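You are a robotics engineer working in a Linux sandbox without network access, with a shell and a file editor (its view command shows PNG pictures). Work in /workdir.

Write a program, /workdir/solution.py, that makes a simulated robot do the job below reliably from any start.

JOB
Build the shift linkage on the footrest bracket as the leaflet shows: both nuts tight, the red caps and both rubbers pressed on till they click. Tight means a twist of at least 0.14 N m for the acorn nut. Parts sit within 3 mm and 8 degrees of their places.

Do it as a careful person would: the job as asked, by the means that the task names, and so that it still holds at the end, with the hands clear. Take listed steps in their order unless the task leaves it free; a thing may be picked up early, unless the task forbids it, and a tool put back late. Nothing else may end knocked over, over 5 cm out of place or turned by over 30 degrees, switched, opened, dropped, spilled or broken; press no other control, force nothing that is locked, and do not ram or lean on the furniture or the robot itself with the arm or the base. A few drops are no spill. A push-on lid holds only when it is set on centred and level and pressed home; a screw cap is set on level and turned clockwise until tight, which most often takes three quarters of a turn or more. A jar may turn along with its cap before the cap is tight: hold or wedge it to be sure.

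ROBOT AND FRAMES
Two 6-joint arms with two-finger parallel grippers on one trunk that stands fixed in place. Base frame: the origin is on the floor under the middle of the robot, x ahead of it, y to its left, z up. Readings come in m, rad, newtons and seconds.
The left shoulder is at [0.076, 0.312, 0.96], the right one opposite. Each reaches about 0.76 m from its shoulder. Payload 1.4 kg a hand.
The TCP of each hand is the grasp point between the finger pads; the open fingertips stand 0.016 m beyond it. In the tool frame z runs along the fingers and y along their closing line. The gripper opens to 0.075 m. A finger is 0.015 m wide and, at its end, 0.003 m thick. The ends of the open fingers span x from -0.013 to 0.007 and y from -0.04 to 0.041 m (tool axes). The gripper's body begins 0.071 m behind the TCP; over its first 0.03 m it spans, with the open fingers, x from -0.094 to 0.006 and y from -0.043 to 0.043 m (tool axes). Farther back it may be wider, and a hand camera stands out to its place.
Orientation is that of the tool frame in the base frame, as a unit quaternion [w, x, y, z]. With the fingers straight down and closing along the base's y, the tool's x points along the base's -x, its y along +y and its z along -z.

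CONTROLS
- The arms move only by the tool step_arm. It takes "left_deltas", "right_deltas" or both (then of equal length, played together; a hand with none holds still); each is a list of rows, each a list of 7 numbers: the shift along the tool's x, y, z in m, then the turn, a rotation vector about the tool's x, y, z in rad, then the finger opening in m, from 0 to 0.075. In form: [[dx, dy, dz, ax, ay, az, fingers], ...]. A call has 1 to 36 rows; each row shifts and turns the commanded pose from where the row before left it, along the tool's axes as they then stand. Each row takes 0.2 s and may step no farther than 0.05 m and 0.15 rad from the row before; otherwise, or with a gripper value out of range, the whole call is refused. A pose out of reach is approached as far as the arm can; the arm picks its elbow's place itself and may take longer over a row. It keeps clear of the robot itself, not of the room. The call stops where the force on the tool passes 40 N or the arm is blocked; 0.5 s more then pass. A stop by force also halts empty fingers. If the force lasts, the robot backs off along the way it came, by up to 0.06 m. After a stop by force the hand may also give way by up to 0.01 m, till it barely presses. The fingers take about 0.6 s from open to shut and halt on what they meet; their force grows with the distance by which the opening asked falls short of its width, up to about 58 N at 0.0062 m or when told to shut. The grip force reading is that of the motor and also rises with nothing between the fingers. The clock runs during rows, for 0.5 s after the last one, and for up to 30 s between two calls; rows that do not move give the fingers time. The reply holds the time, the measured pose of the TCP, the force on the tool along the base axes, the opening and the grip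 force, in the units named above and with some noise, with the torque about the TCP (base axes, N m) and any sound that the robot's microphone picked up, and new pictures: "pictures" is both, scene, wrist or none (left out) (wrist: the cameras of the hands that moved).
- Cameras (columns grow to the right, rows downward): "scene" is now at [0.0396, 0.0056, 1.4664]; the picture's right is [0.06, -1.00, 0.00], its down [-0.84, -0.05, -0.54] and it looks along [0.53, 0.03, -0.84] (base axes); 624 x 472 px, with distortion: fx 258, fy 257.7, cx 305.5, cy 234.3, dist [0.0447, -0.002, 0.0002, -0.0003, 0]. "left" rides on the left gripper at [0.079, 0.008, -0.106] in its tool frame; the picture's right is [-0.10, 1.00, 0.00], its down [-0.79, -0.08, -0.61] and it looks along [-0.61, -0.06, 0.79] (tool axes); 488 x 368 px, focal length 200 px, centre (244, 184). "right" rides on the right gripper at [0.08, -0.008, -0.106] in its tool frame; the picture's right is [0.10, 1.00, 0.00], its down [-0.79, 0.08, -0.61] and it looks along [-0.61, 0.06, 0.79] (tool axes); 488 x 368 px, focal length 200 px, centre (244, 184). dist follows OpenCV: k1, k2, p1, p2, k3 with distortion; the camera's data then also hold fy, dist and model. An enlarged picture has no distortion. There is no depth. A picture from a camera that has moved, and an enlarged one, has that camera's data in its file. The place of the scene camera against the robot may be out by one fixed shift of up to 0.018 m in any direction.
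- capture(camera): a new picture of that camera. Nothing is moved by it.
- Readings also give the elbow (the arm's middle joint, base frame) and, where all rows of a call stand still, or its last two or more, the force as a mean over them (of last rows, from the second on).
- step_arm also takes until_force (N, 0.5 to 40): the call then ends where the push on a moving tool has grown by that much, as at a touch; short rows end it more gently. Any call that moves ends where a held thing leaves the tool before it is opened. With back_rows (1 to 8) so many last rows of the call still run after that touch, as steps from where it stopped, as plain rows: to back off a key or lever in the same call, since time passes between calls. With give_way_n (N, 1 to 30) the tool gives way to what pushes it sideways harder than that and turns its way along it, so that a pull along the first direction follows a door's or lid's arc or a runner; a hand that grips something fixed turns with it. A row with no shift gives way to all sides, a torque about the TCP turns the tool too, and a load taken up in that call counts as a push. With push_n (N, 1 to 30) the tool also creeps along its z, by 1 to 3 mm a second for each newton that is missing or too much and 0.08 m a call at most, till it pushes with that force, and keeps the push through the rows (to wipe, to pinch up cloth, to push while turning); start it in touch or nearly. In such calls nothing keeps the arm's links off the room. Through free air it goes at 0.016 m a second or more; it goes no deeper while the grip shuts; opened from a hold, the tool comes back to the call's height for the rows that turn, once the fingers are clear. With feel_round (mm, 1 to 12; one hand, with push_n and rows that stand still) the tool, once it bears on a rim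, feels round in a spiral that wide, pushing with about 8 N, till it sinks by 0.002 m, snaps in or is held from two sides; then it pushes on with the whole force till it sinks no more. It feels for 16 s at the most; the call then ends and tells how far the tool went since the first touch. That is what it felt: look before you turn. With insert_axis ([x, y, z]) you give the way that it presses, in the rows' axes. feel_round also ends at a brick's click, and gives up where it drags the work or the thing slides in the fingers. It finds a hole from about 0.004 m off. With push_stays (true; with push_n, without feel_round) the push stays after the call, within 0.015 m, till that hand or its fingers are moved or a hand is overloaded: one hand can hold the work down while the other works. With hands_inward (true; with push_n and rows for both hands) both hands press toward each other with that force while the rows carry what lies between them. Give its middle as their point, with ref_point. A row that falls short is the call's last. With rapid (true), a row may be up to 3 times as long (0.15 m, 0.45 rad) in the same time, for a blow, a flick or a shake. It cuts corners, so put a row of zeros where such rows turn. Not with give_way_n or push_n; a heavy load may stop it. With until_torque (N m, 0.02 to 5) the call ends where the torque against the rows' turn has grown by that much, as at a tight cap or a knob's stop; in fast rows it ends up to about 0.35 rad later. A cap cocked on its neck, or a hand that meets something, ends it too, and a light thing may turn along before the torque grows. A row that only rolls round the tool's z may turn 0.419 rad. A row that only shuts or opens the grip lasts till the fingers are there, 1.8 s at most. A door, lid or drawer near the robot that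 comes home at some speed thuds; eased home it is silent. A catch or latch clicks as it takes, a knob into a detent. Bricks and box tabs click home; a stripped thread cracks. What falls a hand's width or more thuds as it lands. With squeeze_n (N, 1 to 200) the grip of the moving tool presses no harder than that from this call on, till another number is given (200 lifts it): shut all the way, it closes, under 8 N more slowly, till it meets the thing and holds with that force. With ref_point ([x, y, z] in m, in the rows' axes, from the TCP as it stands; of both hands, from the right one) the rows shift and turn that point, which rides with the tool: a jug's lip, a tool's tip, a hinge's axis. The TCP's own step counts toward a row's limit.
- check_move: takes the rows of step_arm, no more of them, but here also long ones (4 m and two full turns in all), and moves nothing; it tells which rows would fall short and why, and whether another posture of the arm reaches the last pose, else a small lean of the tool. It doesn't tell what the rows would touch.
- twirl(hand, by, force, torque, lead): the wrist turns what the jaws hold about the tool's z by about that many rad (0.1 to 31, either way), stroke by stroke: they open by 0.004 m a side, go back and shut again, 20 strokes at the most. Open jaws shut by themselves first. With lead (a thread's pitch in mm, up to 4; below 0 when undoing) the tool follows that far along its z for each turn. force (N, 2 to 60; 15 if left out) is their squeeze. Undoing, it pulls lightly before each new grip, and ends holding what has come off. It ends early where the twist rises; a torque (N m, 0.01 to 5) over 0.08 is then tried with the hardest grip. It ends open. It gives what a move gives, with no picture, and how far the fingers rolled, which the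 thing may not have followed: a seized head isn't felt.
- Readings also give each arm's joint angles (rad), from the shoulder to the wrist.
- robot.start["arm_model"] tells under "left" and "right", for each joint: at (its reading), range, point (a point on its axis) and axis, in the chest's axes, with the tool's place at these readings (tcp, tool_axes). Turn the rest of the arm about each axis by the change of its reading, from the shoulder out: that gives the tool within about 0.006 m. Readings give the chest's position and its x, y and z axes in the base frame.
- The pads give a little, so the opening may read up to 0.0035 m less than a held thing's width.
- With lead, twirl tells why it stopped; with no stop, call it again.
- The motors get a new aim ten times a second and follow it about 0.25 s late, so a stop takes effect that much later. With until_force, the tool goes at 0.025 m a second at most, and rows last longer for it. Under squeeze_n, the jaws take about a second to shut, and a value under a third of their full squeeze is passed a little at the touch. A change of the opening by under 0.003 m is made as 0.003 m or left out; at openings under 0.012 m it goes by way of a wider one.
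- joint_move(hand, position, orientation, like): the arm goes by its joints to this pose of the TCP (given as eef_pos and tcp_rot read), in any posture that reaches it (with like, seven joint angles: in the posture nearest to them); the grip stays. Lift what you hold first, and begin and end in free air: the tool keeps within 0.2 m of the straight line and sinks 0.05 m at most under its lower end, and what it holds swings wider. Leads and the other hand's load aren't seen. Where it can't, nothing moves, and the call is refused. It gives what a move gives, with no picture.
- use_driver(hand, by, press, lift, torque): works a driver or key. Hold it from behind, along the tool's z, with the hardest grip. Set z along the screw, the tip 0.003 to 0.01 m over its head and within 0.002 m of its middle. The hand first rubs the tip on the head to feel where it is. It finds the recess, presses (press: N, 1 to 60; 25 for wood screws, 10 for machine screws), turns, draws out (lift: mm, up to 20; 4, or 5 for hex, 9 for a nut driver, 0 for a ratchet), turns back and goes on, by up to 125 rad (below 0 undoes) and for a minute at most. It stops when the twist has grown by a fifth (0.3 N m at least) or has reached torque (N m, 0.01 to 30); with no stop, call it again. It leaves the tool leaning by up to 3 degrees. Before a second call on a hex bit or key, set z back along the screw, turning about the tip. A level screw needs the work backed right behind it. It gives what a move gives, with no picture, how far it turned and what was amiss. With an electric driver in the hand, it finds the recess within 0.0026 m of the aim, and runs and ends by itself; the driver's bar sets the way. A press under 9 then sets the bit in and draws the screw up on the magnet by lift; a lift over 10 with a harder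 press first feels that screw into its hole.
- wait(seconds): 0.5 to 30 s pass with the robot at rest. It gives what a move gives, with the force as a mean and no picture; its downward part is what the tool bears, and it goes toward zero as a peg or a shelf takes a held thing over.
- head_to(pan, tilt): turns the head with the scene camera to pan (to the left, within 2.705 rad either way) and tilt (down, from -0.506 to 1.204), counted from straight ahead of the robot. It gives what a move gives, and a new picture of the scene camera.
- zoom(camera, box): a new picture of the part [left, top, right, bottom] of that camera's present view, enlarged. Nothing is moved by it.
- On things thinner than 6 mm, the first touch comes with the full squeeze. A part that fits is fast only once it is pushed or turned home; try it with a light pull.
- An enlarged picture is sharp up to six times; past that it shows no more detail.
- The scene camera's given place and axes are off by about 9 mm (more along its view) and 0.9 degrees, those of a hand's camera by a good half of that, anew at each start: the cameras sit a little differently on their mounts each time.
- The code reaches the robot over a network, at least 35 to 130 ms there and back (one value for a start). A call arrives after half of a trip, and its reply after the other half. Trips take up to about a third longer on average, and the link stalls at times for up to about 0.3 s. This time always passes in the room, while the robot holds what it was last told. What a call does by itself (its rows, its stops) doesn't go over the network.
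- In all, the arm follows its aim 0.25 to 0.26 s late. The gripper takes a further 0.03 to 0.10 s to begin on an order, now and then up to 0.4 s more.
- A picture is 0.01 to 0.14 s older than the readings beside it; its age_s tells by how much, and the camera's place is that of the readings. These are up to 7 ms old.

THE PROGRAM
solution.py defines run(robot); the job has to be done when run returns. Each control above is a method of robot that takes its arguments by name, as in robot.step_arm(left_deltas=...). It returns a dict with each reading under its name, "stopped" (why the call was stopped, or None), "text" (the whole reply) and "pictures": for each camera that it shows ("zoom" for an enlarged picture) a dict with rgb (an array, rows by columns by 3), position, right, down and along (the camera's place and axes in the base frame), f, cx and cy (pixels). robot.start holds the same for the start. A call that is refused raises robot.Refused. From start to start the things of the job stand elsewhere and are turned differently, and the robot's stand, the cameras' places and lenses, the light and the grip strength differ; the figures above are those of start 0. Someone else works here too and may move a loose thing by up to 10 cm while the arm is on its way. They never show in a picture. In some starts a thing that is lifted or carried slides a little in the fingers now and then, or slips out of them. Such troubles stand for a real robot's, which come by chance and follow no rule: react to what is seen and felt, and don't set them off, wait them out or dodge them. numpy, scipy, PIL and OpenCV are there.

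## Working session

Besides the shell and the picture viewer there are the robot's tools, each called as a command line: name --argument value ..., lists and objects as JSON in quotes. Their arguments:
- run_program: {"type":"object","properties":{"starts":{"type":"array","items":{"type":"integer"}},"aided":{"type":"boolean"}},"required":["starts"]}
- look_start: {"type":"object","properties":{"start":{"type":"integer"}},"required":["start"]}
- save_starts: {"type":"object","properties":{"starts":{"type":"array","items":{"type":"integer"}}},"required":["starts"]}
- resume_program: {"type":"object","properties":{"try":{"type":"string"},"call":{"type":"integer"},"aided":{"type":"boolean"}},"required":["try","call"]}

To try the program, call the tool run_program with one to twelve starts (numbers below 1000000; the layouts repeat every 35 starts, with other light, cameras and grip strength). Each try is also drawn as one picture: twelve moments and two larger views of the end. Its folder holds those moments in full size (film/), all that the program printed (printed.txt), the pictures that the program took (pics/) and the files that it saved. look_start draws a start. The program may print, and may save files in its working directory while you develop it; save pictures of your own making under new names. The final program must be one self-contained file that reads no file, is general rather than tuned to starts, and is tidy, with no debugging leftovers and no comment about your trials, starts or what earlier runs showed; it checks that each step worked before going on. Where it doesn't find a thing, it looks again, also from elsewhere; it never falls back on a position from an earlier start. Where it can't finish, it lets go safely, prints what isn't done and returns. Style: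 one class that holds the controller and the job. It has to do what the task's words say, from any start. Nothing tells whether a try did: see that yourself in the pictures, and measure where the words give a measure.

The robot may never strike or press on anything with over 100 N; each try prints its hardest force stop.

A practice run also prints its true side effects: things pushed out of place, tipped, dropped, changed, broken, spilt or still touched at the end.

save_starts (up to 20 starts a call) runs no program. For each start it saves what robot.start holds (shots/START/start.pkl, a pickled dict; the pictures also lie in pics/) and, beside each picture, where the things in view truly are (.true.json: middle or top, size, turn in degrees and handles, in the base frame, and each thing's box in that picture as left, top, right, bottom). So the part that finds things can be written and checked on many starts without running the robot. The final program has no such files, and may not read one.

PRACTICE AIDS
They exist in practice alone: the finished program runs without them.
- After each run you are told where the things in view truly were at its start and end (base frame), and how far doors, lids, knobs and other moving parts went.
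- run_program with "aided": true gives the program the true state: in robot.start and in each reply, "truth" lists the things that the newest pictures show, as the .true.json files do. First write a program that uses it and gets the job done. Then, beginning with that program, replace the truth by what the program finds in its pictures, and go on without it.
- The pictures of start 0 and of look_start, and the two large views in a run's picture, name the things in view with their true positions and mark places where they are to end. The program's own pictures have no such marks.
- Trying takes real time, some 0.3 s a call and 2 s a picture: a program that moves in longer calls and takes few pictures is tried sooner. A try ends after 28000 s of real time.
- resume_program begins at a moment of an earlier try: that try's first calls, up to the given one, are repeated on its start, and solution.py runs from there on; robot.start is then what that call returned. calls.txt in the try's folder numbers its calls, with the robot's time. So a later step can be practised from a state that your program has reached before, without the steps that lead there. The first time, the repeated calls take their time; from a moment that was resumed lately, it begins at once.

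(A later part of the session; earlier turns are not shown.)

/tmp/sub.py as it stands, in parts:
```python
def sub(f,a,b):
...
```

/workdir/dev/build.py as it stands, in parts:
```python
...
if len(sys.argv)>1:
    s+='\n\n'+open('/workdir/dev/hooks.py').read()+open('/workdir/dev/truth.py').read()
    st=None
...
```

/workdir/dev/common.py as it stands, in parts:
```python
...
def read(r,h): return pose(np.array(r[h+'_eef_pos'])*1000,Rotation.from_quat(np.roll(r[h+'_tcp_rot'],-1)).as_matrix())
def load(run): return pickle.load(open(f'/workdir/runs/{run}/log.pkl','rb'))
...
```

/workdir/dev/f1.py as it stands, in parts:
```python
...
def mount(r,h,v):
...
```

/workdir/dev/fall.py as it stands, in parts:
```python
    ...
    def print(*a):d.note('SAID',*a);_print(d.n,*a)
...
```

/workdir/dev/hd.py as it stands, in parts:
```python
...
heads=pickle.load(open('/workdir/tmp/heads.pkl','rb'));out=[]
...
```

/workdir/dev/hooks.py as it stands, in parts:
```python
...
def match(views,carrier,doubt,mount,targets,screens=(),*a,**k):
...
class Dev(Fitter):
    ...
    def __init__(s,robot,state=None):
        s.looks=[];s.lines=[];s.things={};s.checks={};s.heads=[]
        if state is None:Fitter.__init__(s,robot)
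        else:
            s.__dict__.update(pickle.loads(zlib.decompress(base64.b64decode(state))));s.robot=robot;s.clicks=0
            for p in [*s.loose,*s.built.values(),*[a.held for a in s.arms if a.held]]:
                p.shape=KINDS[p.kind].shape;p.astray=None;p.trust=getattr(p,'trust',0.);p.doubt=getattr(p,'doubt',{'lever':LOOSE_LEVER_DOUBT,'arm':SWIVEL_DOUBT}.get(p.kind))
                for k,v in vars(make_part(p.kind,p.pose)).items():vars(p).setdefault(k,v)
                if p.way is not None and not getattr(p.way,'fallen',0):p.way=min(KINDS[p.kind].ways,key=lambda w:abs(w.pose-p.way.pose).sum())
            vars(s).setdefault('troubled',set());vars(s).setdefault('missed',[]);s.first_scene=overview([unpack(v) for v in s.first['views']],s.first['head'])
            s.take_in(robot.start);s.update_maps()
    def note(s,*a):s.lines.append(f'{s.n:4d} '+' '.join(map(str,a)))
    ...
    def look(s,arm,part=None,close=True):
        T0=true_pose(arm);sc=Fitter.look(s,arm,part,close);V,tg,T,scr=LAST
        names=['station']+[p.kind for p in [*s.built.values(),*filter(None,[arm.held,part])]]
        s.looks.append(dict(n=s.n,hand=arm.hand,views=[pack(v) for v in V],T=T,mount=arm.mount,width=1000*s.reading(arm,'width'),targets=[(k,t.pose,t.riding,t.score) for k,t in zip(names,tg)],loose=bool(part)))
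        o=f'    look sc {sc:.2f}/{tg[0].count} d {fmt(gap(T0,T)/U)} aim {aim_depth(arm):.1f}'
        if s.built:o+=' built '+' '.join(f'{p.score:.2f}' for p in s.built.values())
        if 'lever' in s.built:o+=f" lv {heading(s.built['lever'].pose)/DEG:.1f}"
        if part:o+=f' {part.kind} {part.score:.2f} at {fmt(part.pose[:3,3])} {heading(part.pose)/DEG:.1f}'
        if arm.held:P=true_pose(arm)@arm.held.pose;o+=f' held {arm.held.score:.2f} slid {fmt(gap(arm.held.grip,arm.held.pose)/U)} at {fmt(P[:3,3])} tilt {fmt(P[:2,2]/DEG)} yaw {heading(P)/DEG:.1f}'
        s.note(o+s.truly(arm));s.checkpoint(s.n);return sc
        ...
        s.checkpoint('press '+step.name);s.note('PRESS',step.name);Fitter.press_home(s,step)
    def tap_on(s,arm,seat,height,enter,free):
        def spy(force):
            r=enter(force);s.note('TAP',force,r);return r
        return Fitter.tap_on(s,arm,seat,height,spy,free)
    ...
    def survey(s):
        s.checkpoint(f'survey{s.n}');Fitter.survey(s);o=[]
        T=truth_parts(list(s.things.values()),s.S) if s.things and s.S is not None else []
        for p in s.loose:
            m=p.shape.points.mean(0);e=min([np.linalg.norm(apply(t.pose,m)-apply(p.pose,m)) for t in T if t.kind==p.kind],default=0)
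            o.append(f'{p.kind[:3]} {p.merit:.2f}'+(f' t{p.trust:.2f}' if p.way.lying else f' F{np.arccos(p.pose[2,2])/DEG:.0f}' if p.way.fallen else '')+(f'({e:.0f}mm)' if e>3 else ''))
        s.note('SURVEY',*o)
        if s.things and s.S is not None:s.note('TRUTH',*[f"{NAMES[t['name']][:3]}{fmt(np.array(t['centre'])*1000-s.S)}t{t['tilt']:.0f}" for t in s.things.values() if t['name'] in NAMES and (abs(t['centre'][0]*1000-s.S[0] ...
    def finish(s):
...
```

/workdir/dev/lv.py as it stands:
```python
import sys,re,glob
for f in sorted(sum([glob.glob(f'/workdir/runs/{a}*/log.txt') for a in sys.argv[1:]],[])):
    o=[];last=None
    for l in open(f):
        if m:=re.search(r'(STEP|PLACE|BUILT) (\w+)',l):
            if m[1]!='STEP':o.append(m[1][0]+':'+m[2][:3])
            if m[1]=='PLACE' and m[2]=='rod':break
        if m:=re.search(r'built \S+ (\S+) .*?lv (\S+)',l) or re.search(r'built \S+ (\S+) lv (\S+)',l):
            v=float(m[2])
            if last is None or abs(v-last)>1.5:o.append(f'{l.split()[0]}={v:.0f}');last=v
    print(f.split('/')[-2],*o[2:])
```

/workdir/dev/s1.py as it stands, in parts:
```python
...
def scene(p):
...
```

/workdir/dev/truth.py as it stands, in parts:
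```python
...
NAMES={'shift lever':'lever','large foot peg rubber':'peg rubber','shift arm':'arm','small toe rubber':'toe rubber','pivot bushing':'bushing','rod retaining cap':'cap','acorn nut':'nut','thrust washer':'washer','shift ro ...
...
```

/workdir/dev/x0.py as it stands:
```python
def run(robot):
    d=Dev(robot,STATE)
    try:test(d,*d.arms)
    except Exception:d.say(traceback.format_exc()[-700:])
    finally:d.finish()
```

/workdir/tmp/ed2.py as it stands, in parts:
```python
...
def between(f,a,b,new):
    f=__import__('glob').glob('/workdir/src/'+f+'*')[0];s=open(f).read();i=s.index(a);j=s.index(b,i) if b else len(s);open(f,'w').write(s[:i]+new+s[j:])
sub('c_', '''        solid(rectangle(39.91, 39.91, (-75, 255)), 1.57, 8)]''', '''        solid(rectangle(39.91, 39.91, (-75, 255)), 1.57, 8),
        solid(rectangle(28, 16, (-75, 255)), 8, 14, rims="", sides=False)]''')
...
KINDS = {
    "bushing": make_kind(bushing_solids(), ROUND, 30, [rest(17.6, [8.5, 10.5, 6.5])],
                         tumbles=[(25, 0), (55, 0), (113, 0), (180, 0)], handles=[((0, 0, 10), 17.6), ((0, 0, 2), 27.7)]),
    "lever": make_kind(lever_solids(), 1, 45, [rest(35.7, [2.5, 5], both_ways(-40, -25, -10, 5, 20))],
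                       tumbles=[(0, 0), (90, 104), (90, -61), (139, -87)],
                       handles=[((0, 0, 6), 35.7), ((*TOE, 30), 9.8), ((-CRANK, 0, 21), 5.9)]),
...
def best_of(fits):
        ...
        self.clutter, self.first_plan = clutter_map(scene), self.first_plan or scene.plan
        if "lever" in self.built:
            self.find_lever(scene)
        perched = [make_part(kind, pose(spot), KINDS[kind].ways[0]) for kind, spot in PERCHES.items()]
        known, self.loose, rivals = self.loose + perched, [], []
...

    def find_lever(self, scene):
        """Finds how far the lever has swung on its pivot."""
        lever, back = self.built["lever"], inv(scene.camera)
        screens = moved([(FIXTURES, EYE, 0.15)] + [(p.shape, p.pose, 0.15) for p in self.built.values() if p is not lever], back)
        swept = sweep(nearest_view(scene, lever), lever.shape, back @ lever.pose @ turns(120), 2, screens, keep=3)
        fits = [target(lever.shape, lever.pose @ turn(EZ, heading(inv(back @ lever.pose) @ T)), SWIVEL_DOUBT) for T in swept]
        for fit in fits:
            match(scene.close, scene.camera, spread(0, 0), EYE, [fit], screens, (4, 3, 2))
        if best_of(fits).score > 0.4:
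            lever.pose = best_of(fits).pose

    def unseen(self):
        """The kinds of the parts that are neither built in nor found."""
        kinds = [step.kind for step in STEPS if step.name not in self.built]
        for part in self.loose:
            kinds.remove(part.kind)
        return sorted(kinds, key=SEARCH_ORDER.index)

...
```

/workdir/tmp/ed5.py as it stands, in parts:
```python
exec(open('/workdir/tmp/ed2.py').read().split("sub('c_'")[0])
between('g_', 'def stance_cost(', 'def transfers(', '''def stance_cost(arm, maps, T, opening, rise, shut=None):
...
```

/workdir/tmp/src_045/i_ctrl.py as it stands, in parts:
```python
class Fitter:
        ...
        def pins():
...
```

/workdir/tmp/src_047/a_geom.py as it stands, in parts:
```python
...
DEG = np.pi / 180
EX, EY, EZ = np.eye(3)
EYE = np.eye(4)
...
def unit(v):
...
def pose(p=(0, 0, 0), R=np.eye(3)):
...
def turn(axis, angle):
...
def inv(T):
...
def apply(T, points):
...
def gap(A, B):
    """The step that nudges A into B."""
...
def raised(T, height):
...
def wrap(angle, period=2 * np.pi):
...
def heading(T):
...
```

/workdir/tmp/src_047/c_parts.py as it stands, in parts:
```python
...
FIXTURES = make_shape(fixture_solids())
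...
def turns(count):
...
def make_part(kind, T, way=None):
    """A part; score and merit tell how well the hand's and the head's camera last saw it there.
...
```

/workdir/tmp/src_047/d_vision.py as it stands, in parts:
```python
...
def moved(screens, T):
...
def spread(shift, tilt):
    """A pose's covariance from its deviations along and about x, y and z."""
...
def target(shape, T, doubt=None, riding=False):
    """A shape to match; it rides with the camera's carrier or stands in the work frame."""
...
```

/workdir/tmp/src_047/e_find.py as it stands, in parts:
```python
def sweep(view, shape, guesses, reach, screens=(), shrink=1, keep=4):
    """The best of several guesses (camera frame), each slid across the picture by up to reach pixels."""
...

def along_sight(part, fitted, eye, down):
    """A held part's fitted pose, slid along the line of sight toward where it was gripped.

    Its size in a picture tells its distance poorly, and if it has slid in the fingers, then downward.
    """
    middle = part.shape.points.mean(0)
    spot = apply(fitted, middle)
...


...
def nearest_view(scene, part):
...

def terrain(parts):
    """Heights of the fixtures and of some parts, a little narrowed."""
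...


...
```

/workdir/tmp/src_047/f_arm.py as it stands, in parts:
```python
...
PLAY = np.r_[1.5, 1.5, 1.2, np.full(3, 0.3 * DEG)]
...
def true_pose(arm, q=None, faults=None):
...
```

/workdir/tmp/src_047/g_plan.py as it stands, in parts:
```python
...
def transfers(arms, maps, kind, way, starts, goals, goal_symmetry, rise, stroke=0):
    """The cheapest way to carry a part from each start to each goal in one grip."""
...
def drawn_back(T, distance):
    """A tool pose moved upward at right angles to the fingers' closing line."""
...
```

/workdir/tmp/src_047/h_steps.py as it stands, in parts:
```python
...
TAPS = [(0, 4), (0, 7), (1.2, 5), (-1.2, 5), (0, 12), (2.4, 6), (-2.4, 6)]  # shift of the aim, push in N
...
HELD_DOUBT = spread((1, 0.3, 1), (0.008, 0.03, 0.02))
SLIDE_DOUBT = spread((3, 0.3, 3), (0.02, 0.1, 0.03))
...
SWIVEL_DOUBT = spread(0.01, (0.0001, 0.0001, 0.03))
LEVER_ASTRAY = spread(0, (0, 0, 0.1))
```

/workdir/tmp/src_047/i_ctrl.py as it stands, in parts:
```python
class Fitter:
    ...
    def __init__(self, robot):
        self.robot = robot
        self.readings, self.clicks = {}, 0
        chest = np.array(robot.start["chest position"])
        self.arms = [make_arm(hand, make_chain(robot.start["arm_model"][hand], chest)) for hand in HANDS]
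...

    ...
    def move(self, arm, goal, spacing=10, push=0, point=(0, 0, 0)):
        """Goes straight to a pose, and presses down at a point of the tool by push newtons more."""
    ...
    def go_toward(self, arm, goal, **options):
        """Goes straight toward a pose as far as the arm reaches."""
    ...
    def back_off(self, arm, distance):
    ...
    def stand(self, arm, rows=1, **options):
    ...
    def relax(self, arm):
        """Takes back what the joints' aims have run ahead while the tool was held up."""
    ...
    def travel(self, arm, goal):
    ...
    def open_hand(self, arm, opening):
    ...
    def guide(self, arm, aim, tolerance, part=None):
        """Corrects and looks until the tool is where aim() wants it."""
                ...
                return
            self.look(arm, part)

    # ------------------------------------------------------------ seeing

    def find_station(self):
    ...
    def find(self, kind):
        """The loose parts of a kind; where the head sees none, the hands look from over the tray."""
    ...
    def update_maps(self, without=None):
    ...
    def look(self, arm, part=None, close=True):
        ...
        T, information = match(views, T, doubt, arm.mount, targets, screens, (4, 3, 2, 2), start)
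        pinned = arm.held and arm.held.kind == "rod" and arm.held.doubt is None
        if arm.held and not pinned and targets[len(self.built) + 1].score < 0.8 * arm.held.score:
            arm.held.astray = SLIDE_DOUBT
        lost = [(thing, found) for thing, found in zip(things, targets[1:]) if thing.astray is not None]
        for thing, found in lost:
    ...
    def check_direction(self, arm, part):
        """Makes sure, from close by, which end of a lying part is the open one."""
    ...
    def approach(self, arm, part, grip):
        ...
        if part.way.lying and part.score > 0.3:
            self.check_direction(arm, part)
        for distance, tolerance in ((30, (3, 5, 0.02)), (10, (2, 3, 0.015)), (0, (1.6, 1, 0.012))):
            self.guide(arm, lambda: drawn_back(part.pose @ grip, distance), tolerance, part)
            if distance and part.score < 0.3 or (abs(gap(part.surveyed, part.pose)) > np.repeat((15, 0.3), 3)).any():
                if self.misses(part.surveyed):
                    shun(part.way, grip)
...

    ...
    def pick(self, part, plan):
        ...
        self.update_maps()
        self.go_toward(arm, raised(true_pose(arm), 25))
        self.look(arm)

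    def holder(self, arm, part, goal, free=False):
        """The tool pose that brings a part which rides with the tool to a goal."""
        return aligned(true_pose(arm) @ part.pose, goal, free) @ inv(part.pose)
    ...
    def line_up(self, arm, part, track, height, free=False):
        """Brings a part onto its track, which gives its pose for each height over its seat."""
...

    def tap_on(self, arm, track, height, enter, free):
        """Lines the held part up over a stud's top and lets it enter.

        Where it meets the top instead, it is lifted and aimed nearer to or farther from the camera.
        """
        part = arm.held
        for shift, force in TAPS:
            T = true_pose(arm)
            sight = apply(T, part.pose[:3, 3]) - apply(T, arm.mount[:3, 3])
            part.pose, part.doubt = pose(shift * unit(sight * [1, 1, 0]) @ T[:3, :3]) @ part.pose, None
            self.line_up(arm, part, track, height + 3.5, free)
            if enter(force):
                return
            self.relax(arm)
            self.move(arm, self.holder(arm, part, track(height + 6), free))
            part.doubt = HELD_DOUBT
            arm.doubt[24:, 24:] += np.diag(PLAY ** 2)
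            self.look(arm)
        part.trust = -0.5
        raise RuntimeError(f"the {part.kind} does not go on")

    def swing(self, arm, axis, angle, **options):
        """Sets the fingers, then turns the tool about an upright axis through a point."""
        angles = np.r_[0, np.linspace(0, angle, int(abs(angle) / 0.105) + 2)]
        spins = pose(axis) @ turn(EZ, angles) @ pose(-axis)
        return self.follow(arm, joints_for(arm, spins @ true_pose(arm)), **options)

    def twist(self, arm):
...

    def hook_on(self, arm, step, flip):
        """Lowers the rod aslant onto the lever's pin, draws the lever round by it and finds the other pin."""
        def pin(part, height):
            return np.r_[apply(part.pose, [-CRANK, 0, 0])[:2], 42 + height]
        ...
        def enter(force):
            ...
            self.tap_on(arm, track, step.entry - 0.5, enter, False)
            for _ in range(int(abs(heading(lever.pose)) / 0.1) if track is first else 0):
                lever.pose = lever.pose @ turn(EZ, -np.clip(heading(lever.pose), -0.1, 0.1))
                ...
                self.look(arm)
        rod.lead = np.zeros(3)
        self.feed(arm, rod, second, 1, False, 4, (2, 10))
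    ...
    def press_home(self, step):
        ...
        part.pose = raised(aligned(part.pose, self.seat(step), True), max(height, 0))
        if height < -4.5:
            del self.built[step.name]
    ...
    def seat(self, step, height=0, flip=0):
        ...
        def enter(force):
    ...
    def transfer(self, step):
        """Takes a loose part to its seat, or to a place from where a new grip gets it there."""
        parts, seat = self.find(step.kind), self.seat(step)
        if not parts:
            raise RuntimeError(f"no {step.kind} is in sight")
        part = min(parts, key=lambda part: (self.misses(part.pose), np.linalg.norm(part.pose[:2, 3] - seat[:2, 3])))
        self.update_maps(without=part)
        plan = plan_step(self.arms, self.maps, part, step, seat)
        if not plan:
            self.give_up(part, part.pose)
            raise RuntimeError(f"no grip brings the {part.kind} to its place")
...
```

```bash
cd /workdir; python3 dev/lv.py 047 | cut -c1-220; cat > tmp/ed9.py <<'E'
exec(open('/workdir/tmp/ed2.py').read().split("sub('c_'")[0])
# 1 headings of lever and crank
sub('i_','''        if "lever" in self.built:
            self.find_lever(scene)
''','''        for name, count in (("lever", 120), ("shift arm", 1)):
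            if name in self.built:
                find_heading(scene, self.built[name], count, self.built.values())
''')
between('i_','    def find_lever(','    def unseen(','')
sub('e_','''def terrain(parts):''','''def find_heading(scene, part, count, built):
    """Finds how far a part has swung on its stud, starting from so many turns of heading."""
    back = inv(scene.camera)
    screens = moved([(FIXTURES, EYE, 0.15)] + [(p.shape, p.pose, 0.15) for p in built if p is not part], back)
    swept = sweep(nearest_view(scene, part), part.shape, back @ part.pose @ turns(count), 2, screens, keep=3)
    fits = [target(part.shape, part.pose @ turn(EZ, heading(inv(back @ part.pose) @ T)), SWIVEL_DOUBT) for T in swept]
    for fit in fits:
        match(scene.close, scene.camera, spread(0, 0), EYE, [fit], screens, (4, 3, 2))
    if fits and best_of(fits).score > 0.4:
        part.pose = best_of(fits).pose


def terrain(parts):''')
# 2, 3, 6 held parts
sub('e_','''def along_sight(''','''def slide_doubt(part):
    """How a held part may have moved in the fingers; one that is held by its hub may also have spun."""
    spin = 0.08 * np.r_[0, 0, 0, part.pose[:3, 2]] * (KINDS[part.kind].symmetry == 1)
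    return SLIDE_DOUBT + np.outer(spin, spin)


def hinge_doubt(part):
    """How the held rod may have tipped between the pads when an eye bears on something."""
    tip = 0.08 * np.r_[np.cross(EY, part.pose[:3, 3] - 10 * EZ), EY]
    return spread(0.1, 0.001) + np.outer(tip, tip)


def along_sight(''')
sub('i_','''        pinned = arm.held and arm.held.kind == "rod" and arm.held.doubt is None
        if arm.held and not pinned and targets[len(self.built) + 1].score < 0.8 * arm.held.score:
            arm.held.astray = SLIDE_DOUBT
''','''        if arm.held and arm.held.kind == "rod" and arm.held.doubt is None:
            arm.held.astray = hinge_doubt(arm.held)
        elif arm.held:
            expected = max(0.8 * arm.held.score, 0 if arm.held.doubt is None else 0.4)
            if targets[len(self.built) + 1].score < expected:
                arm.held.astray = slide_doubt(arm.held)
''')
sub('i_','''        self.look(arm, part)
        offset = (inv(true_pose(arm)) @ part.pose @ grip)[:3, 3] * [1, 0, 1]
        held = arm.held = make_part(part.kind, pose(offset) @ inv(grip), part.way)
''','''        before = part.pose
        self.look(arm, part)
        seen = inv(true_pose(arm)) @ (part.pose if np.linalg.norm(gap(before, part.pose)[:3]) < 4.5 else before)
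        spin = turn(EZ, heading(grip @ seen) * (KINDS[part.kind].symmetry == 1))
        offset = (seen[:3, 3] - inv(grip)[:3, 3]) * [1, 0, 1]
        held = arm.held = make_part(part.kind, pose(offset) @ inv(grip) @ spin, part.way)
''')
sub('i_','''        self.go_toward(arm, raised(true_pose(arm), 25))
        self.look(arm)

    def holder''','''        self.go_toward(arm, raised(true_pose(arm), 25))
        held.astray = slide_doubt(held) if KINDS[part.kind].symmetry == 1 else None
        self.look(arm)

    def holder''')
# 5
sub('i_','''            self.check_direction(arm, part)
        for distance''','''            self.check_direction(arm, part)
        found = part.score > 0.3
        for distance''')
sub('i_','''            if distance and part.score < 0.3 or (abs(gap(part.surveyed, part.pose)) > np.repeat((15, 0.3), 3)).any():
''','''            found = part.score > (0.15 if found else 0.3)
            if distance and not found or (abs(gap(part.surveyed, part.pose)) > np.repeat((15, 0.3), 3)).any():
''')
# 7
sub('i_','if height < -4.5:','if height < -2.5:')
# 8
between('i_','    def tap_on(','    def swing(','''    def tap_on(self, arm, track, height, enter, free):
        """Lines the held part up over a stud's top and lets it enter.

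        Where it meets the top instead, it is lifted and aimed against the way in which it has strayed,
        and nearer to or farther from the camera.
        """
        part, strays = arm.held, [np.zeros(3)]
        for shift, force in TAPS:
            T = true_pose(arm)
            sight = apply(T, part.pose[:3, 3]) - apply(T, arm.mount[:3, 3])
            offset = shift * unit(sight * [1, 1, 0]) + np.mean(strays, 0)
            part.pose, part.doubt = pose(offset @ T[:3, :3]) @ part.pose, None
            self.line_up(arm, part, track, height + 3.5, free)
            if enter(force):
                return
            stray = apply(true_pose(arm) @ part.pose, part.lead) - apply(track(height), part.lead)
            strays.append(np.clip(stray, -3, 3) * [1, 1, 0])
            self.relax(arm)
            part.pose = pose(-offset @ T[:3, :3]) @ part.pose
            self.move(arm, self.holder(arm, part, track(height + 6), free))
            part.doubt = HELD_DOUBT
            arm.doubt[24:, 24:] += np.diag(PLAY ** 2)
            self.look(arm)
        part.trust = -0.5
        raise RuntimeError(f"the {part.kind} does not go on")

''')
# 4
sub('i_','''    def hook_on(self, arm, step, flip):
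        """Lowers the rod aslant onto the lever's pin, draws the lever round by it and finds the other pin."""
''','''    def lever_error(self):
        """The turn that would set the lever parallel to the shift arm, so that the rod fits on their pins."""
        return wrap(heading(self.built["shift arm"].pose) - heading(self.built["lever"].pose))

    def straighten_lever(self):
        """Takes the lever by its hub and swings it toward where the rod fits."""
        lever, kind = self.built["lever"], KINDS["lever"]
        goal = lever.pose @ turn(EZ, np.clip(self.lever_error(), -0.6, 0.6))
        self.update_maps(without=lever)
        plan = transfers(self.arms, self.maps, kind, kind.ways[0], lever.pose[None], goal[None], 1, 45).get((0, 0))
        self.update_maps()
        if not plan:
            raise RuntimeError("no hand can swing the lever")
        arm = plan.arm
        arm.opening = plan.opening
        self.travel(arm, drawn_back(plan.pick, 45))
        lever.astray = LEVER_ASTRAY
        self.look(arm)
        for distance, tolerance in ((15, (2, 3, 0.015)), (0, (1.2, 1, 0.012))):
            self.guide(arm, partial(drawn_back, plan.pick, distance), tolerance)
        arm.opening = 0
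        self.stand(arm, 3, squeeze_n=kind.squeeze)
        for _ in range(4):
            lever.astray = LEVER_ASTRAY
            self.look(arm)
            angle = wrap(heading(goal) - heading(lever.pose))
            if abs(angle) < 0.7 * DEG:
                break
            self.swing(arm, lever.pose[:3, 3], angle)
            lever.pose = goal
        self.relax(arm)
        self.open_hand(arm, plan.opening)
        self.back_off(arm, 45)

    def hook_on(self, arm, step, flip):
        """Lowers the rod aslant onto the lever's pin, and then its other eye onto the shift arm's pin."""
''')
between('i_','            for _ in range(int(abs(heading(lever.pose)) / 0.1)','        rod.lead = np.zeros(3)','')
sub('i_','''        parts, seat = self.find(step.kind), self.seat(step)
        if not parts:
            raise RuntimeError(f"no {step.kind} is in sight")
''','''        parts, seat = self.find(step.kind), self.seat(step)
        if not parts:
            raise RuntimeError(f"no {step.kind} is in sight")
        if step.kind == "rod" and abs(self.lever_error()) > 2.5 * DEG and self.swings < 5:
            self.swings += 1
            self.straighten_lever()
            return
''')
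sub('i_','''        self.readings, self.clicks = {}, 0
''','''        self.readings, self.clicks, self.swings = {}, 0, 0
''')
E
python3 tmp/ed9.py; sed -i "s/vars(s).setdefault('missed',\[\]);/vars(s).setdefault('missed',[]);vars(s).setdefault('swings',0);/" dev/hooks.py; python3 - <<'E'
s=open('/workdir/dev/hooks.py').read()
s=s.replace('''o+=f" lv {heading(s.built['lever'].pose)/DEG:.1f}"''','''o+=f" lv {heading(s.built['lever'].pose)/DEG:.1f}"+(f"/{heading(s.built['shift arm'].pose)/DEG:.1f}" if 'shift arm' in s.built else '')''')
s=s.replace("        s.note('SURVEY',*o)\n","        s.note('SURVEY',*o,*[f'{k} {heading(s.built[k].pose)/DEG:.1f}' for k in('lever','shift arm') if k in s.built])\n")
s=s.replace("""t{t['tilt']:.0f}" for t in s.things""","""t{t['tilt']:.0f}"+(f"y{t['yaw']+90:.0f}" if NAMES[t['name']] in('lever','arm') else '') for t in s.things""")
open('/workdir/dev/hooks.py','w').write(s)
E
python3 dev/build.py r1 047_start16 rod
```

```text
047_start12 P:lev 269=6 B:lev P:was B:was 341=7 360=5 P:shi B:shi P:piv B:piv P:sha 681=3 733=5 884=3 B:sha 906=4 P:rod
047_start13 P:lev 244=1 B:lev P:was B:was P:shi B:shi P:piv B:piv P:sha B:sha P:rod
047_start15 P:lev 352=0 B:lev P:was B:was 480=2 493=4 P:shi 505=7 535=5 541=3 561=1 B:shi P:piv B:piv P:sha P:sha B:sha 1244=-1 P:rod
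047_start16 P:lev 256=6 B:lev P:was B:was P:shi 392=4 B:shi 415=7 P:piv B:piv P:sha B:sha P:rod
047_start4 P:lev 266=-0 B:lev P:was B:was P:shi B:shi P:piv 690=2 727=-0 B:piv P:sha B:sha P:rod
047_start6 P:lev 220=1 B:lev P:was B:was P:shi 388=2 412=5 420=2 B:shi 446=1 P:piv B:piv P:sha 697=-1 B:sha P:rod
047_start8 P:lev 203=1 B:lev P:was B:was 292=-1 337=1 P:shi 355=-1 402=-3 405=-2 B:shi 422=1 P:piv 601=2 627=1 B:piv 653=-1 P:sha 737=1 815=-1 B:sha 869=1 P:rod
047_start9 P:lev 214=0 B:lev P:was B:was 285=-1 311=-3 319=-2 322=-4 325=-1 P:shi B:shi 398=0 P:piv B:piv 675=-2 687=-0 711=-4 720=-2 724=-0 727=-2 730=-1 748=1 755=-1 P:sha 781=1 B:sha 991=-1 P:rod
call 878
```

resume_program --try "047_start16" --call 878 --aided true

```text
start 16: the program ran to its end; ended at 1709 s after 727 calls; force stops 0; side effects: none; picture: runs/049_start16/film.png
truly, at the start (base frame, m): pivot bushing middle [0.458, 0.526, 0.748], turned -47.0 degrees; shift lever middle [0.512, 0.421, 0.768], turned -105.0 degrees; thrust washer middle [0.39, 0.435, 0.759], turned -90.0 degrees; shift arm middle [0.403, -0.028, 0.76], turned -65.0 degrees; shift rod middle [0.585, 0.17, 0.764], turned -90.0 degrees; acorn nut middle [0.447, 0.35, 0.753], turned -139.0 degrees; acorn nut middle [0.36, -0.165, 0.749], turned -111.0 degrees; rod retaining cap middle [0.655, 0.391, 0.747], turned -148.0 degrees; small toe rubber middle [0.532, -0.05, 0.754], turned 92.0 degrees; large foot peg rubber middle [0.439, -0.097, 0.76], turned -106.0 degrees; lock spring middle [0.437, -0.36, 0.756], turned -90.0 degrees; adjuster nut middle [0.436, -0.28, 0.752], turned -90.0 degrees; release parts board middle [0.473, -0.35, 0.75], turned -90.0 degrees; outer release ramp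 middle [0.493, -0.405, 0.752], turned -90.0 degrees; inner release ramp middle [0.497, -0.306, 0.752], turned 65.0 degrees; washer rest middle [0.39, 0.435, 0.751], turned -90.0 degrees
truly, at the end (base frame, m): shift lever middle [0.476, 0.21, 0.798], turned -89.0 degrees; thrust washer middle [0.46, 0.22, 0.787], turned 163.0 degrees; shift arm middle [0.442, 0.079, 0.786], turned -88.0 degrees; shift rod middle [0.415, 0.148, 0.79], turned -90.0 degrees; acorn nut middle [0.461, 0.22, 0.798], turned 83.0 degrees; acorn nut middle [0.46, 0.08, 0.798], turned -42.0 degrees; rod retaining cap middle [0.416, 0.219, 0.802], turned -145.0 degrees; rod retaining cap middle [0.415, 0.078, 0.801], turned 110.0 degrees; small toe rubber middle [0.536, 0.191, 0.806], turned 166.0 degrees; large foot peg rubber middle [0.486, 0.28, 0.814], turned 10.0 degrees; washer rest middle [0.39, 0.435, 0.751], turned -90.0 degrees; lock spring middle [0.437, -0.36, 0.756], turned -90.0 degrees; outer release ramp middle [0.493, -0.405, 0.752], turned -90.0 degrees; release parts board middle [0.473, -0.35, 0.75], turned -90.0 degrees; adjuster nut middle [0.436, -0.28, 0.752], turned -90.0 degrees; inner release ramp middle [0.497, -0.306, 0.752], turned 65.0 degrees
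1605 The shift linkage is built.
986s real 162s cpu
```

```bash
cd /workdir; python3 dev/st.py 049; grep -E "SURVEY|TRUTH" runs/049*/log.txt | head -4 | cut -c1-250;  python3 dev/lk.py 049_start16 878 1090 | sed -e 's/built.* lv/lv/' | cut -c1-150
```

```text
049_start16
  921 rod    l d from  121, -10 pick  42 place  58 taps 2 far  0.4 side  0.8 z -0.4 
 1030 cap    l d from  191, 213 pick  27 place  51 taps 1 far  1.0 side  0.1 z  0.8 
 1153 cap    r d from  183,-254 pick  34 place  79 taps 2 far  3.9 side  0.3 z -1.1 
 1309 peg ru l d from   16,-289 pick  37 place  65 taps 1 far -0.8 side -0.2 z  1.7 
 1467 toe ru r r from   46,-230 pick   0 place   0 taps 0  
 1514 toe ru r d from  -83,-295 pick  25 place  26 taps 1 far  0.2 side  0.6 z  0.2 
 887 SURVEY rod 1.02 cap 1.68 cap 1.31 peg 1.37 t0.58 toe 1.55 t0.38 lever 6.2 shift arm 1.5
 887 TRUTH bus[-5.0 40.0 34.0]t0 lev[11.0 32.0 54.0]t1y6 was[-5.0 40.0 43.0]t0 arm[-23.0 -101.0 42.0]t0y2 nut[-5.0 40.0 54.0]t0 nut[-5.0 -100.0 54.0]t0
 921 SURVEY rod 1.04 cap 1.68 cap 1.35 peg 1.32 t0.58 toe 1.56 t0.40 lever 1.6 shift arm 1.9
 921 TRUTH bus[-5.0 40.0 34.0]t0 lev[11.0 30.0 54.0]t1y1 was[-5.0 40.0 43.0]t0 arm[-23.0 -101.0 42.0]t0y2 nut[-5.0 40.0 54.0]t0 nut[-5.0 -100.0 54.0]t0
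878 STEP rod cpu 2 sim 1097
887 SURVEY rod 1.02 cap 1.68 cap 1.31 peg 1.37 t0.58 toe 1.55 t0.38 lever 6.2 shift arm 1.5
887 TRUTH bus[-5.0 40.0 34.0]t0 lev[11.0 32.0 54.0]t1y6 was[-5.0 40.0 43.0]t0 arm[-23.0 -101.0 42.0]t0y2 nut[-5.0 40.0 54.0]t0 nut[-5.0 -100.0 54.0]t0
890 dz 169,-58 F -0 -1 1 w50.3/0 sc0.80 tcp[-9.2 35.8 98.9] aim 0.0 lv 6.5/1.5
893 dz -36 F 2 -0 0 w50.3/0 sc0.72 tcp[-10.0 35.8 65.0] aim 1.2 lv 6.5/1.5
896 dz -16 F -1 1 1 w50.3/0 sc0.75 tcp[-11.2 36.9 48.4] aim 0.7 lv 6.3/1.5
900 dz 0,1 F -0 1 0 w50.3/0 sc0.76 tcp[-10.3 36.8 48.5] aim -0.5 lv 6.0/1.5
903 dz 0 {'squeeze_n': 45} F 0 -1 -1 w34.2/41 sc0.73 tcp[-11.3 37.3 47.9] aim -0.9 lv 9.4/1.5
906 dz -0 F -2 -1 4 w34.2/41 sc0.74 tcp[-9.8 38.7 47.9] aim -1.1 lv 2.3/1.5
909 dz -0 F -2 -1 4 w34.2/41 sc0.74 tcp[-11.0 38.0 47.9] aim -1.1 lv 1.8/1.5
921 SURVEY rod 1.04 cap 1.68 cap 1.35 peg 1.32 t0.58 toe 1.56 t0.40 lever 1.6 shift arm 1.9
921 TRUTH bus[-5.0 40.0 34.0]t0 lev[11.0 30.0 54.0]t1y1 was[-5.0 40.0 43.0]t0 arm[-23.0 -101.0 42.0]t0y2 nut[-5.0 40.0 54.0]t0 nut[-5.0 -100.0 54.0]t0
921 PICK rod left cost 0.46 direct from [120.7 -9.5 15.5] z [3.4 1.7 -9.3] x [-0.6 9.8 1.6] place z [3.3 1.8 -9.3] x [-0.9 9.8 1.6] open 21.2
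924 dz -1,0,46,135,-256 F 0 0 0 w22.6/0 sc0.67 tcp[102.2 -12.3 82.7] aim 0.0 lv 1.4/1.9 rod 0.66 at [120.5 -9.8 15.7] 0.3
927 dz -26 F 0 0 -0 w22.6/0 sc0.74 tcp[105.2 -11.0 56.0] aim -1.6 lv 1.2/1.9 rod 0.65 at [120.9 -10.0 15.6] 0.4
931 dz -17,1 F -0 -0 0 w22.6/0 sc0.71 tcp[114.1 -13.0 38.1] aim -2.9 lv 1.2/1.9 rod 0.60 at [121.2 -9.9 15.7] 0.7
935 dz 0,-0 F -0 1 0 w22.6/0 sc0.69 tcp[114.9 -11.6 39.3] aim -2.1 lv 1.5/1.9 rod 0.64 at [121.0 -10.0 15.9] 0.6
939 dz -10,-1 F -4 1 0 w22.6/0 sc0.72 tcp[117.5 -11.3 30.7] aim -0.1 lv 1.8/1.9 rod 0.62 at [121.2 -9.8 15.6] 0.8
947 dz -1,-1,-1,-1,-1,-1 F -1 0 2 w22.6/0 sc0.63 tcp[118.5 -12.7 30.7] aim 5.1 lv 1.1/1.9 rod 0.58 at [121.1 -11.4 15.5] 0.7
952 dz -1,-1,-1 F -4 3 3 w22.6/0 sc0.62 tcp[118.7 -13.8 30.1] aim 6.9 lv 0.9/1.9 rod 0.58 at [121.1 -11.6 15.5] 0.7
957 dz -1,-1,-1 F -4 1 5 w22.6/0 sc0.55 tcp[119.0 -12.3 30.2] aim 9.7 lv 1.2/1.9 rod 0.57 at [121.3 -11.2 15.4] 0.9
960 dz 0 {'squeeze_n': 45} F -2 2 1 w5.8/58 sc0.64 tcp[117.7 -14.7 28.5] aim 8.0 lv 0.8/1.9 rod 0.60 at [121.8 -11.8 15.4] 1.1
963 dz 25 F 5 -2 -1 w5.8/58 sc0.67 h0.63 [111.4 -9.5 21.8] t[2.3 -0.4] y1.0 T [112 -10 26] t3 y0
963 PLACE rod
966 dz 45 F 2 -2 -0 w5.8/58 sc0.85 h0.61 [-49.9 -31.1 77.5] t[0.8 1.4] y1.5 T [-51 -31 82] t3 y1
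971 dz -11,-1,-0 F 0 0 -1 w5.8/57 sc0.78 h0.60 [-51.1 -32.3 67.3] t[0 4.8] y-0.1 T [-52 -32 72] t5 y-1
974 dz -0 F -0 0 -1 w5.8/58 sc0.78 h0.59 [-50.6 -31.4 67.3] t[0 4.8] y-0.1 T [-51 -31 72] t5 y-1
977 dz -3 F -0 0 0 w5.8/57 sc0.83 h0.60 [-48.9 -31.2 67.4] t[-0.3 4.8] y-0.0 T [-50 -31 72] t6 y-1
980 dz -3 F -0 -0 -0 w5.8/58 sc0.81 h0.59 [-49.4 -30.7 66.1] t[-0.3 4.9] y-0.0 T [-50 -31 70] t6 y-1
983 dz -3 F 0 -0 0 w5.8/58 sc0.81 h0.60 [-50.0 -30.1 62.0] t[0 4.8] y-0.1 T [-51 -30 66] t5 y0
986 dz -3 F -0 0 -1 w5.8/57 sc0.80 h0.58 [-49.4 -30.5 58.9] t[0 4.9] y-0.1 T [-50 -31 63] t5 y0
989 dz -3 F -2 1 -1 w5.8/58 sc0.80 h0.58 [-49.0 -30.3 55.6] t[-0.1 4.6] y-0.0 T [-50 -30 60] t5 y0
989 TAP 4 True
993 dz 1,1 F -2 2 0 w5.8/57 sc0.80 h0.57 [-49.4 -31.4 56.1] t[0.3 4.3] y-0.2 T [-50 -32 60] t5 y-1
996 dz -1 F -1 2 0 w5.8/57 sc0.78 h0.56 [-49.5 -31.6 55.2] t[0 3.0] y0.1 T [-50 -32 60] t4 y0
999 dz -1 F -0 2 -1 w5.8/57 sc0.79 h0.57 [-49.6 -31.5 54.4] t[-0.1 1.9] y0.1 T [-50 -32 59] t4 y0
1002 dz -1 F -1 1 -0 w5.8/57 sc0.80 h0.56 [-49.5 -31.5 52.9] t[-0.2 1.1] y0.2 T [-50 -32 57] t3 y0
1002 TAP 4 True
1005 dz -4 F 0 1 0 w5.8/57 sc0.82 h0.56 [-49.4 -31.1 50.0] t[-0.2 0.4] y0.2 T [-50 -32 54] t3 y0
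1008 dz -4 F 1 0 1 w5.8/58 sc0.81 h0.51 [-49.4 -31.1 46.8] t[-0.4 0.3] y0.2 T [-50 -32 51] t4 y0
1011 dz -4 F 0 -1 -0 w5.8/58 sc0.82 h0.49 [-49.6 -31.2 44.1] t[-0.3 0.2] y0.2 T [-50 -32 48] t4 y0
1014 dz -2 F -0 1 1 w5.8/58 sc0.82 h0.50 [-49.5 -31.5 42.4] t[-0.2 -0.1] y0.1 T [-50 -32 47] t3 y0
1016 dz  F -0 1 1 w5.8/58 sc0.83 h0.49 [-49.5 -31.6 42.4] t[-0.3 -0.3] y0.2 T [-50 -32 47] t3 y0
1021 dz 8,0,37 F 1 -0 -0 w15.8/0 sc0.73 tcp[-67.2 -36.0 94.4] aim 1.6 lv 1.6/1.9
1021 BUILT rod 0.64 [2.3 0.0 0.0 0.0 0.0 -2.1] True
1021 STEP lever's cap cpu 39 sim 1215
1030 SURVEY cap 1.68 cap 1.33 peg 1.35 t0.59 toe 1.56 t0.38 lever 1.7 shift arm 1.6
1030 TRUTH lev[10.0 30.0 54.0]t0y2 was[-5.0 40.0 43.0]t0 arm[-23.0 -101.0 42.0]t0y2 rod[-50.0 -32.0 46.0]t0 nut[-5.0 40.0 54.0]t0 nut[-5.0 -100.0 54.0
1030 PICK cap left cost 0.55 direct from [191.3 212.8 -4.3] z [6.2 0.0 -7.9] x [-7.9 0.0 -6.2] place z [6.2 0.2 -7.9] x [-7.9 -0.2 -6.2] open 29.9
1033 dz 73,-36 F -2 -1 1 w29.8/0 sc0.78 tcp[184.8 216.3 67.6] aim 0.0 lv 1.7/1.6 cap 0.88 at [191.5 210.6 -4.3] 0.0
1036 dz -23 F -0 0 1 w29.8/0 sc0.67 tcp[187.7 210.6 47.5] aim 1.6 lv 1.7/1.6 cap 0.75 at [191.3 211.1 -4.1] 0.0
1040 dz -22,-1 F -1 -0 -0 w29.8/0 sc0.70 tcp[186.7 211.1 25.0] aim 1.8 lv 1.7/1.6 cap 0.72 at [190.1 212.0 -3.5] 0.0
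1048 dz -8,-2,2,1,1,1 F -1 0 -0 w29.8/0 sc0.70 tcp[184.3 211.3 15.7] aim -2.5 lv 1.7/1.6 cap 0.61 at [189.9 212.4 -3.4] 0.0
1051 dz 1 F -1 -1 0 w29.8/0 sc0.69 tcp[184.3 211.4 17.4] aim -1.6 lv 1.7/1.6 cap 0.68 at [189.0 212.4 -3.1] 0.0
1054 dz 0 {'squeeze_n': 12} F 0 0 -0 w14.1/14 sc0.71 tcp[184.2 211.2 17.6] aim -1.6 lv 1.7/1.6 cap 0.39 at [191.7 213.9 -4.2] 0.0
1057 dz 25 F 1 -0 -1 w14.1/13 sc0.73 h0.60 [189.9 209.9 15.0] t[0.3 0] y-0.2 T [188 210 22] t0 y-58
1057 PLACE lever's cap
1060 dz 44 F 0 0 1 w14.1/14 sc0.75 h0.74 [-44.4 42.0 81.9] t[-0.4 -0.3] y1.4 T [-48 42 89] t0 y-55
1066 dz -21,1,1,2 F -1 1 -1 w14.1/13 sc0.75 h0.76 [-53.6 38.2 61.1] t[0.4 -0.5] y1.4 T [-54 38 67] t0 y-55
1070 dz 0,-0 F 0 1 0 w14.1/13 sc0.75 h0.79 [-50.2 36.0 63.0] t[0 0.1] y1.1 T [-51 36 69] t0 y-55
1073 dz -1 F 0 0 -0 w14.1/12 sc0.75 h0.80 [-50.3 37.1 62.0] t[0.2 0.1] y1.2 T [-51 37 68] t0 y-55
1076 dz -3 F -1 0 -0 w14.1/12 sc0.75 h0.83 [-49.4 37.0 60.2] t[0.1 0.1] y1.3 T [-50 37 66] t0 y-55
1079 dz -3 F -1 0 2 w14.1/13 sc0.75 h0.86 [-47.9 37.3 59.2] t[-0.5 0.3] y1.3 T [-48 37 65] t1 y-55
1082 dz -3 F -1 0 -0 w14.1/13 sc0.74 h0.81 [-49.6 38.3 55.3] t[0.1 0.1] y1.3 T [-50 38 61] t0 y-55
1085 dz -2 F 1 -0 -0 w14.1/13 sc0.73 h0.79 [-49.2 38.2 54.1] t[0.1 0.1] y1.3 T [-50 38 60] t0 y-55
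1085 TAP 4 True
1088 dz -4 F -1 -0 2 w14.1/13 sc0.71 h0.76 [-49.0 38.1 51.8] t[-0.2 0.1] y1.3 T [-49 38 58] t0 y-55
```

```bash
cd /workdir; python3 dev/lk.py 049_start16 1153 1200 s | sed -e 's/built.* lv/lv/' | cut -c1-170; python3 - <<'E'
import pickle,numpy as np
H=pickle.load(open('/workdir/runs/049_start16/heads.pkl','rb'))
for t in H[-4]['things']:
    if 'cap' in t['name']:print(np.array(t['centre'])*1000-H[0]['S'])
E
cat dev/show.py | head -20
```

```text
1153 SURVEY cap 1.33 peg 1.32 t0.59 toe 1.55 t0.38 lever 2.8 shift arm 1.5
1153 TRUTH lev[11.0 31.0 54.0]t0y3 was[-5.0 40.0 43.0]t0 arm[-23.0 -101.0 42.0]t0y2 rod[-50.0 -32.0 46.0]t0 nut[-5.0 40.0 54.0]t0 nut[-5.0 -100.0 54.0]t0 cap[-49.0 38.0 5
1153 PICK cap right cost 2.42 direct from [183.2 -254.0 -4.1] z [6.2 -0.0 -7.9] x [-7.9 0.0 -6.2] place z [6.2 0.2 -7.9] x [-7.9 -0.2 -6.2] open 29.9
1156 dz -6 F 3 1 -0 w30.6/0 sc0.82 tcp[177.9 -252.7 62.3] aim 0.0 lv 2.8/1.5 cap 0.92 at [183.8 -255.1 -4.1] -0.0
1160 dz -21,6 F 3 2 -1 w30.6/0 sc0.80 tcp[177.2 -255.9 45.3] aim -6.7 lv 2.8/1.5 cap 0.84 at [183.8 -254.8 -4.0] -0.0
1166 dz -19,-14,9,1 F -4 -2 -0 w30.6/0 sc0.79 tcp[177.7 -254.3 28.9] aim 0.5 lv 2.8/1.5 cap 0.77 at [183.5 -253.8 -3.9] -0.0
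1169 dz -5 F 1 1 -1 w30.6/0 sc0.46 tcp[177.9 -254.6 28.2] aim 2.4 lv 2.8/1.5 cap 0.48 at [183.6 -254.0 -3.8] -0.0
1173 dz -11,1 F -1 -2 0 w30.6/0 sc0.80 tcp[178.1 -255.3 15.7] aim 1.0 lv 2.8/1.5 cap 0.52 at [181.9 -254.0 -4.0] -0.0
1178 dz 0,1,1 F 5 2 -2 w30.6/0 sc0.81 tcp[177.3 -254.9 15.4] aim -1.4 lv 2.8/1.5 cap 0.51 at [181.2 -253.7 -3.9] -0.0
1181 dz 1 F -5 -2 0 w30.6/0 sc0.83 tcp[175.5 -255.1 15.6] aim -1.7 lv 2.8/1.5 cap 0.51 at [182.0 -253.1 -4.0] -0.0
1184 dz 0 {'squeeze_n': 12} F -2 -1 -1 w14.3/8 sc0.80 tcp[175.5 -254.0 18.3] aim 0.2 lv 2.8/1.5 cap 0.51 at [183.0 -254.3 -4.2] -0.0
1187 dz 25 F 1 1 -1 w14.3/9 sc0.79 h0.63 [180.3 -256.4 13.6] t[1.2 0.3] y-0.2 sl[-1.0 0.2 -1.3 0 0.3 0.1] T [180 -258 21] t2 y197
1187 PLACE shift arm's cap
1190 dz 48 F 2 2 0 w14.3/9 sc0.82 h0.73 [-42.5 -97.6 88.4] t[-0.6 -0.7] y0.8 sl[-1.1 0.3 -1.4 0 -0.2 0.2] T [-46 -98 96] t3 y198
1196 dz -27,1,4,1 F 0 -0 -1 w14.3/9 sc0.70 h0.67 [-48.7 -101.4 61.7] t[0 0] y0.9 sl[-1.1 0.3 -1.4 0 -0.2 0.2] T [-52 -102 70] t2 y198
1199 dz 0 F 1 -1 0 w14.3/8 sc0.69 h0.69 [-49.1 -101.4 61.6] t[0 0.1] y0.9 sl[-1.1 0.3 -1.4 0 -0.2 0.2] T [-53 -102 69] t2 y198
[-49.  38.  57.]
[ 183. -255.    3.]
exec(open('/workdir/dev/common.py').read());src('c_parts')
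def unpack(d):
    rgb=cv2.imdecode(d['jpg'],1);return make_view(dict(rgb=rgb,f=d['f'],cx=d['centre'][0]+.5,cy=d['centre'][1]+.5,position=[0,0,0],right=EX,down=EY,along=EZ))
def shape_of(k):return STATION if k=='station' else KINDS[k].shape
def overlay(l,vi,scale=1.25,dots=True):
    v=unpack(l['views'][vi]);M=l['mount'];C=moved(hand_screens(l['width']),inv(M))
    P=[(shape_of(k),inv(M if r else l['T']@M)@T,r) for k,T,r,_ in l['targets']]
    it=[(outline(v,s,T,C+[(a,b,.15) for a,b,_ in P if b is not T],spacing=6)[1],(255,0,255) if r else(0,255,0) if s is STATION else(0,255,255)) for s,T,r in P]
    im=draw(v,it if dots else [],scale);cv2.putText(im,str(l['n']),(4,16),0,.6,(255,255,0),2);return im
if __name__=='__main__':
    L=pickle.load(open(f'/workdir/runs/{sys.argv[1]}/looks.pkl','rb'));ims=[]
    for a in sys.argv[2:]:
        n=int(a.strip('wr'));l=min(L,key=lambda l:abs(l['n']-n));ims.append(overlay(l,0 if 'w' in a else -1,1.25 if len(sys.argv)>6 else 1.6,'r' not in a))
    save('a.png',tile(ims,3 if len(ims)>4 else min(2,len(ims))))
```

```bash
cd /workdir; OMP_NUM_THREADS=1 python3 dev/show.py 049_start16 1181 1184 1187 1190 1199 1199r
```

```text
(no output)
```

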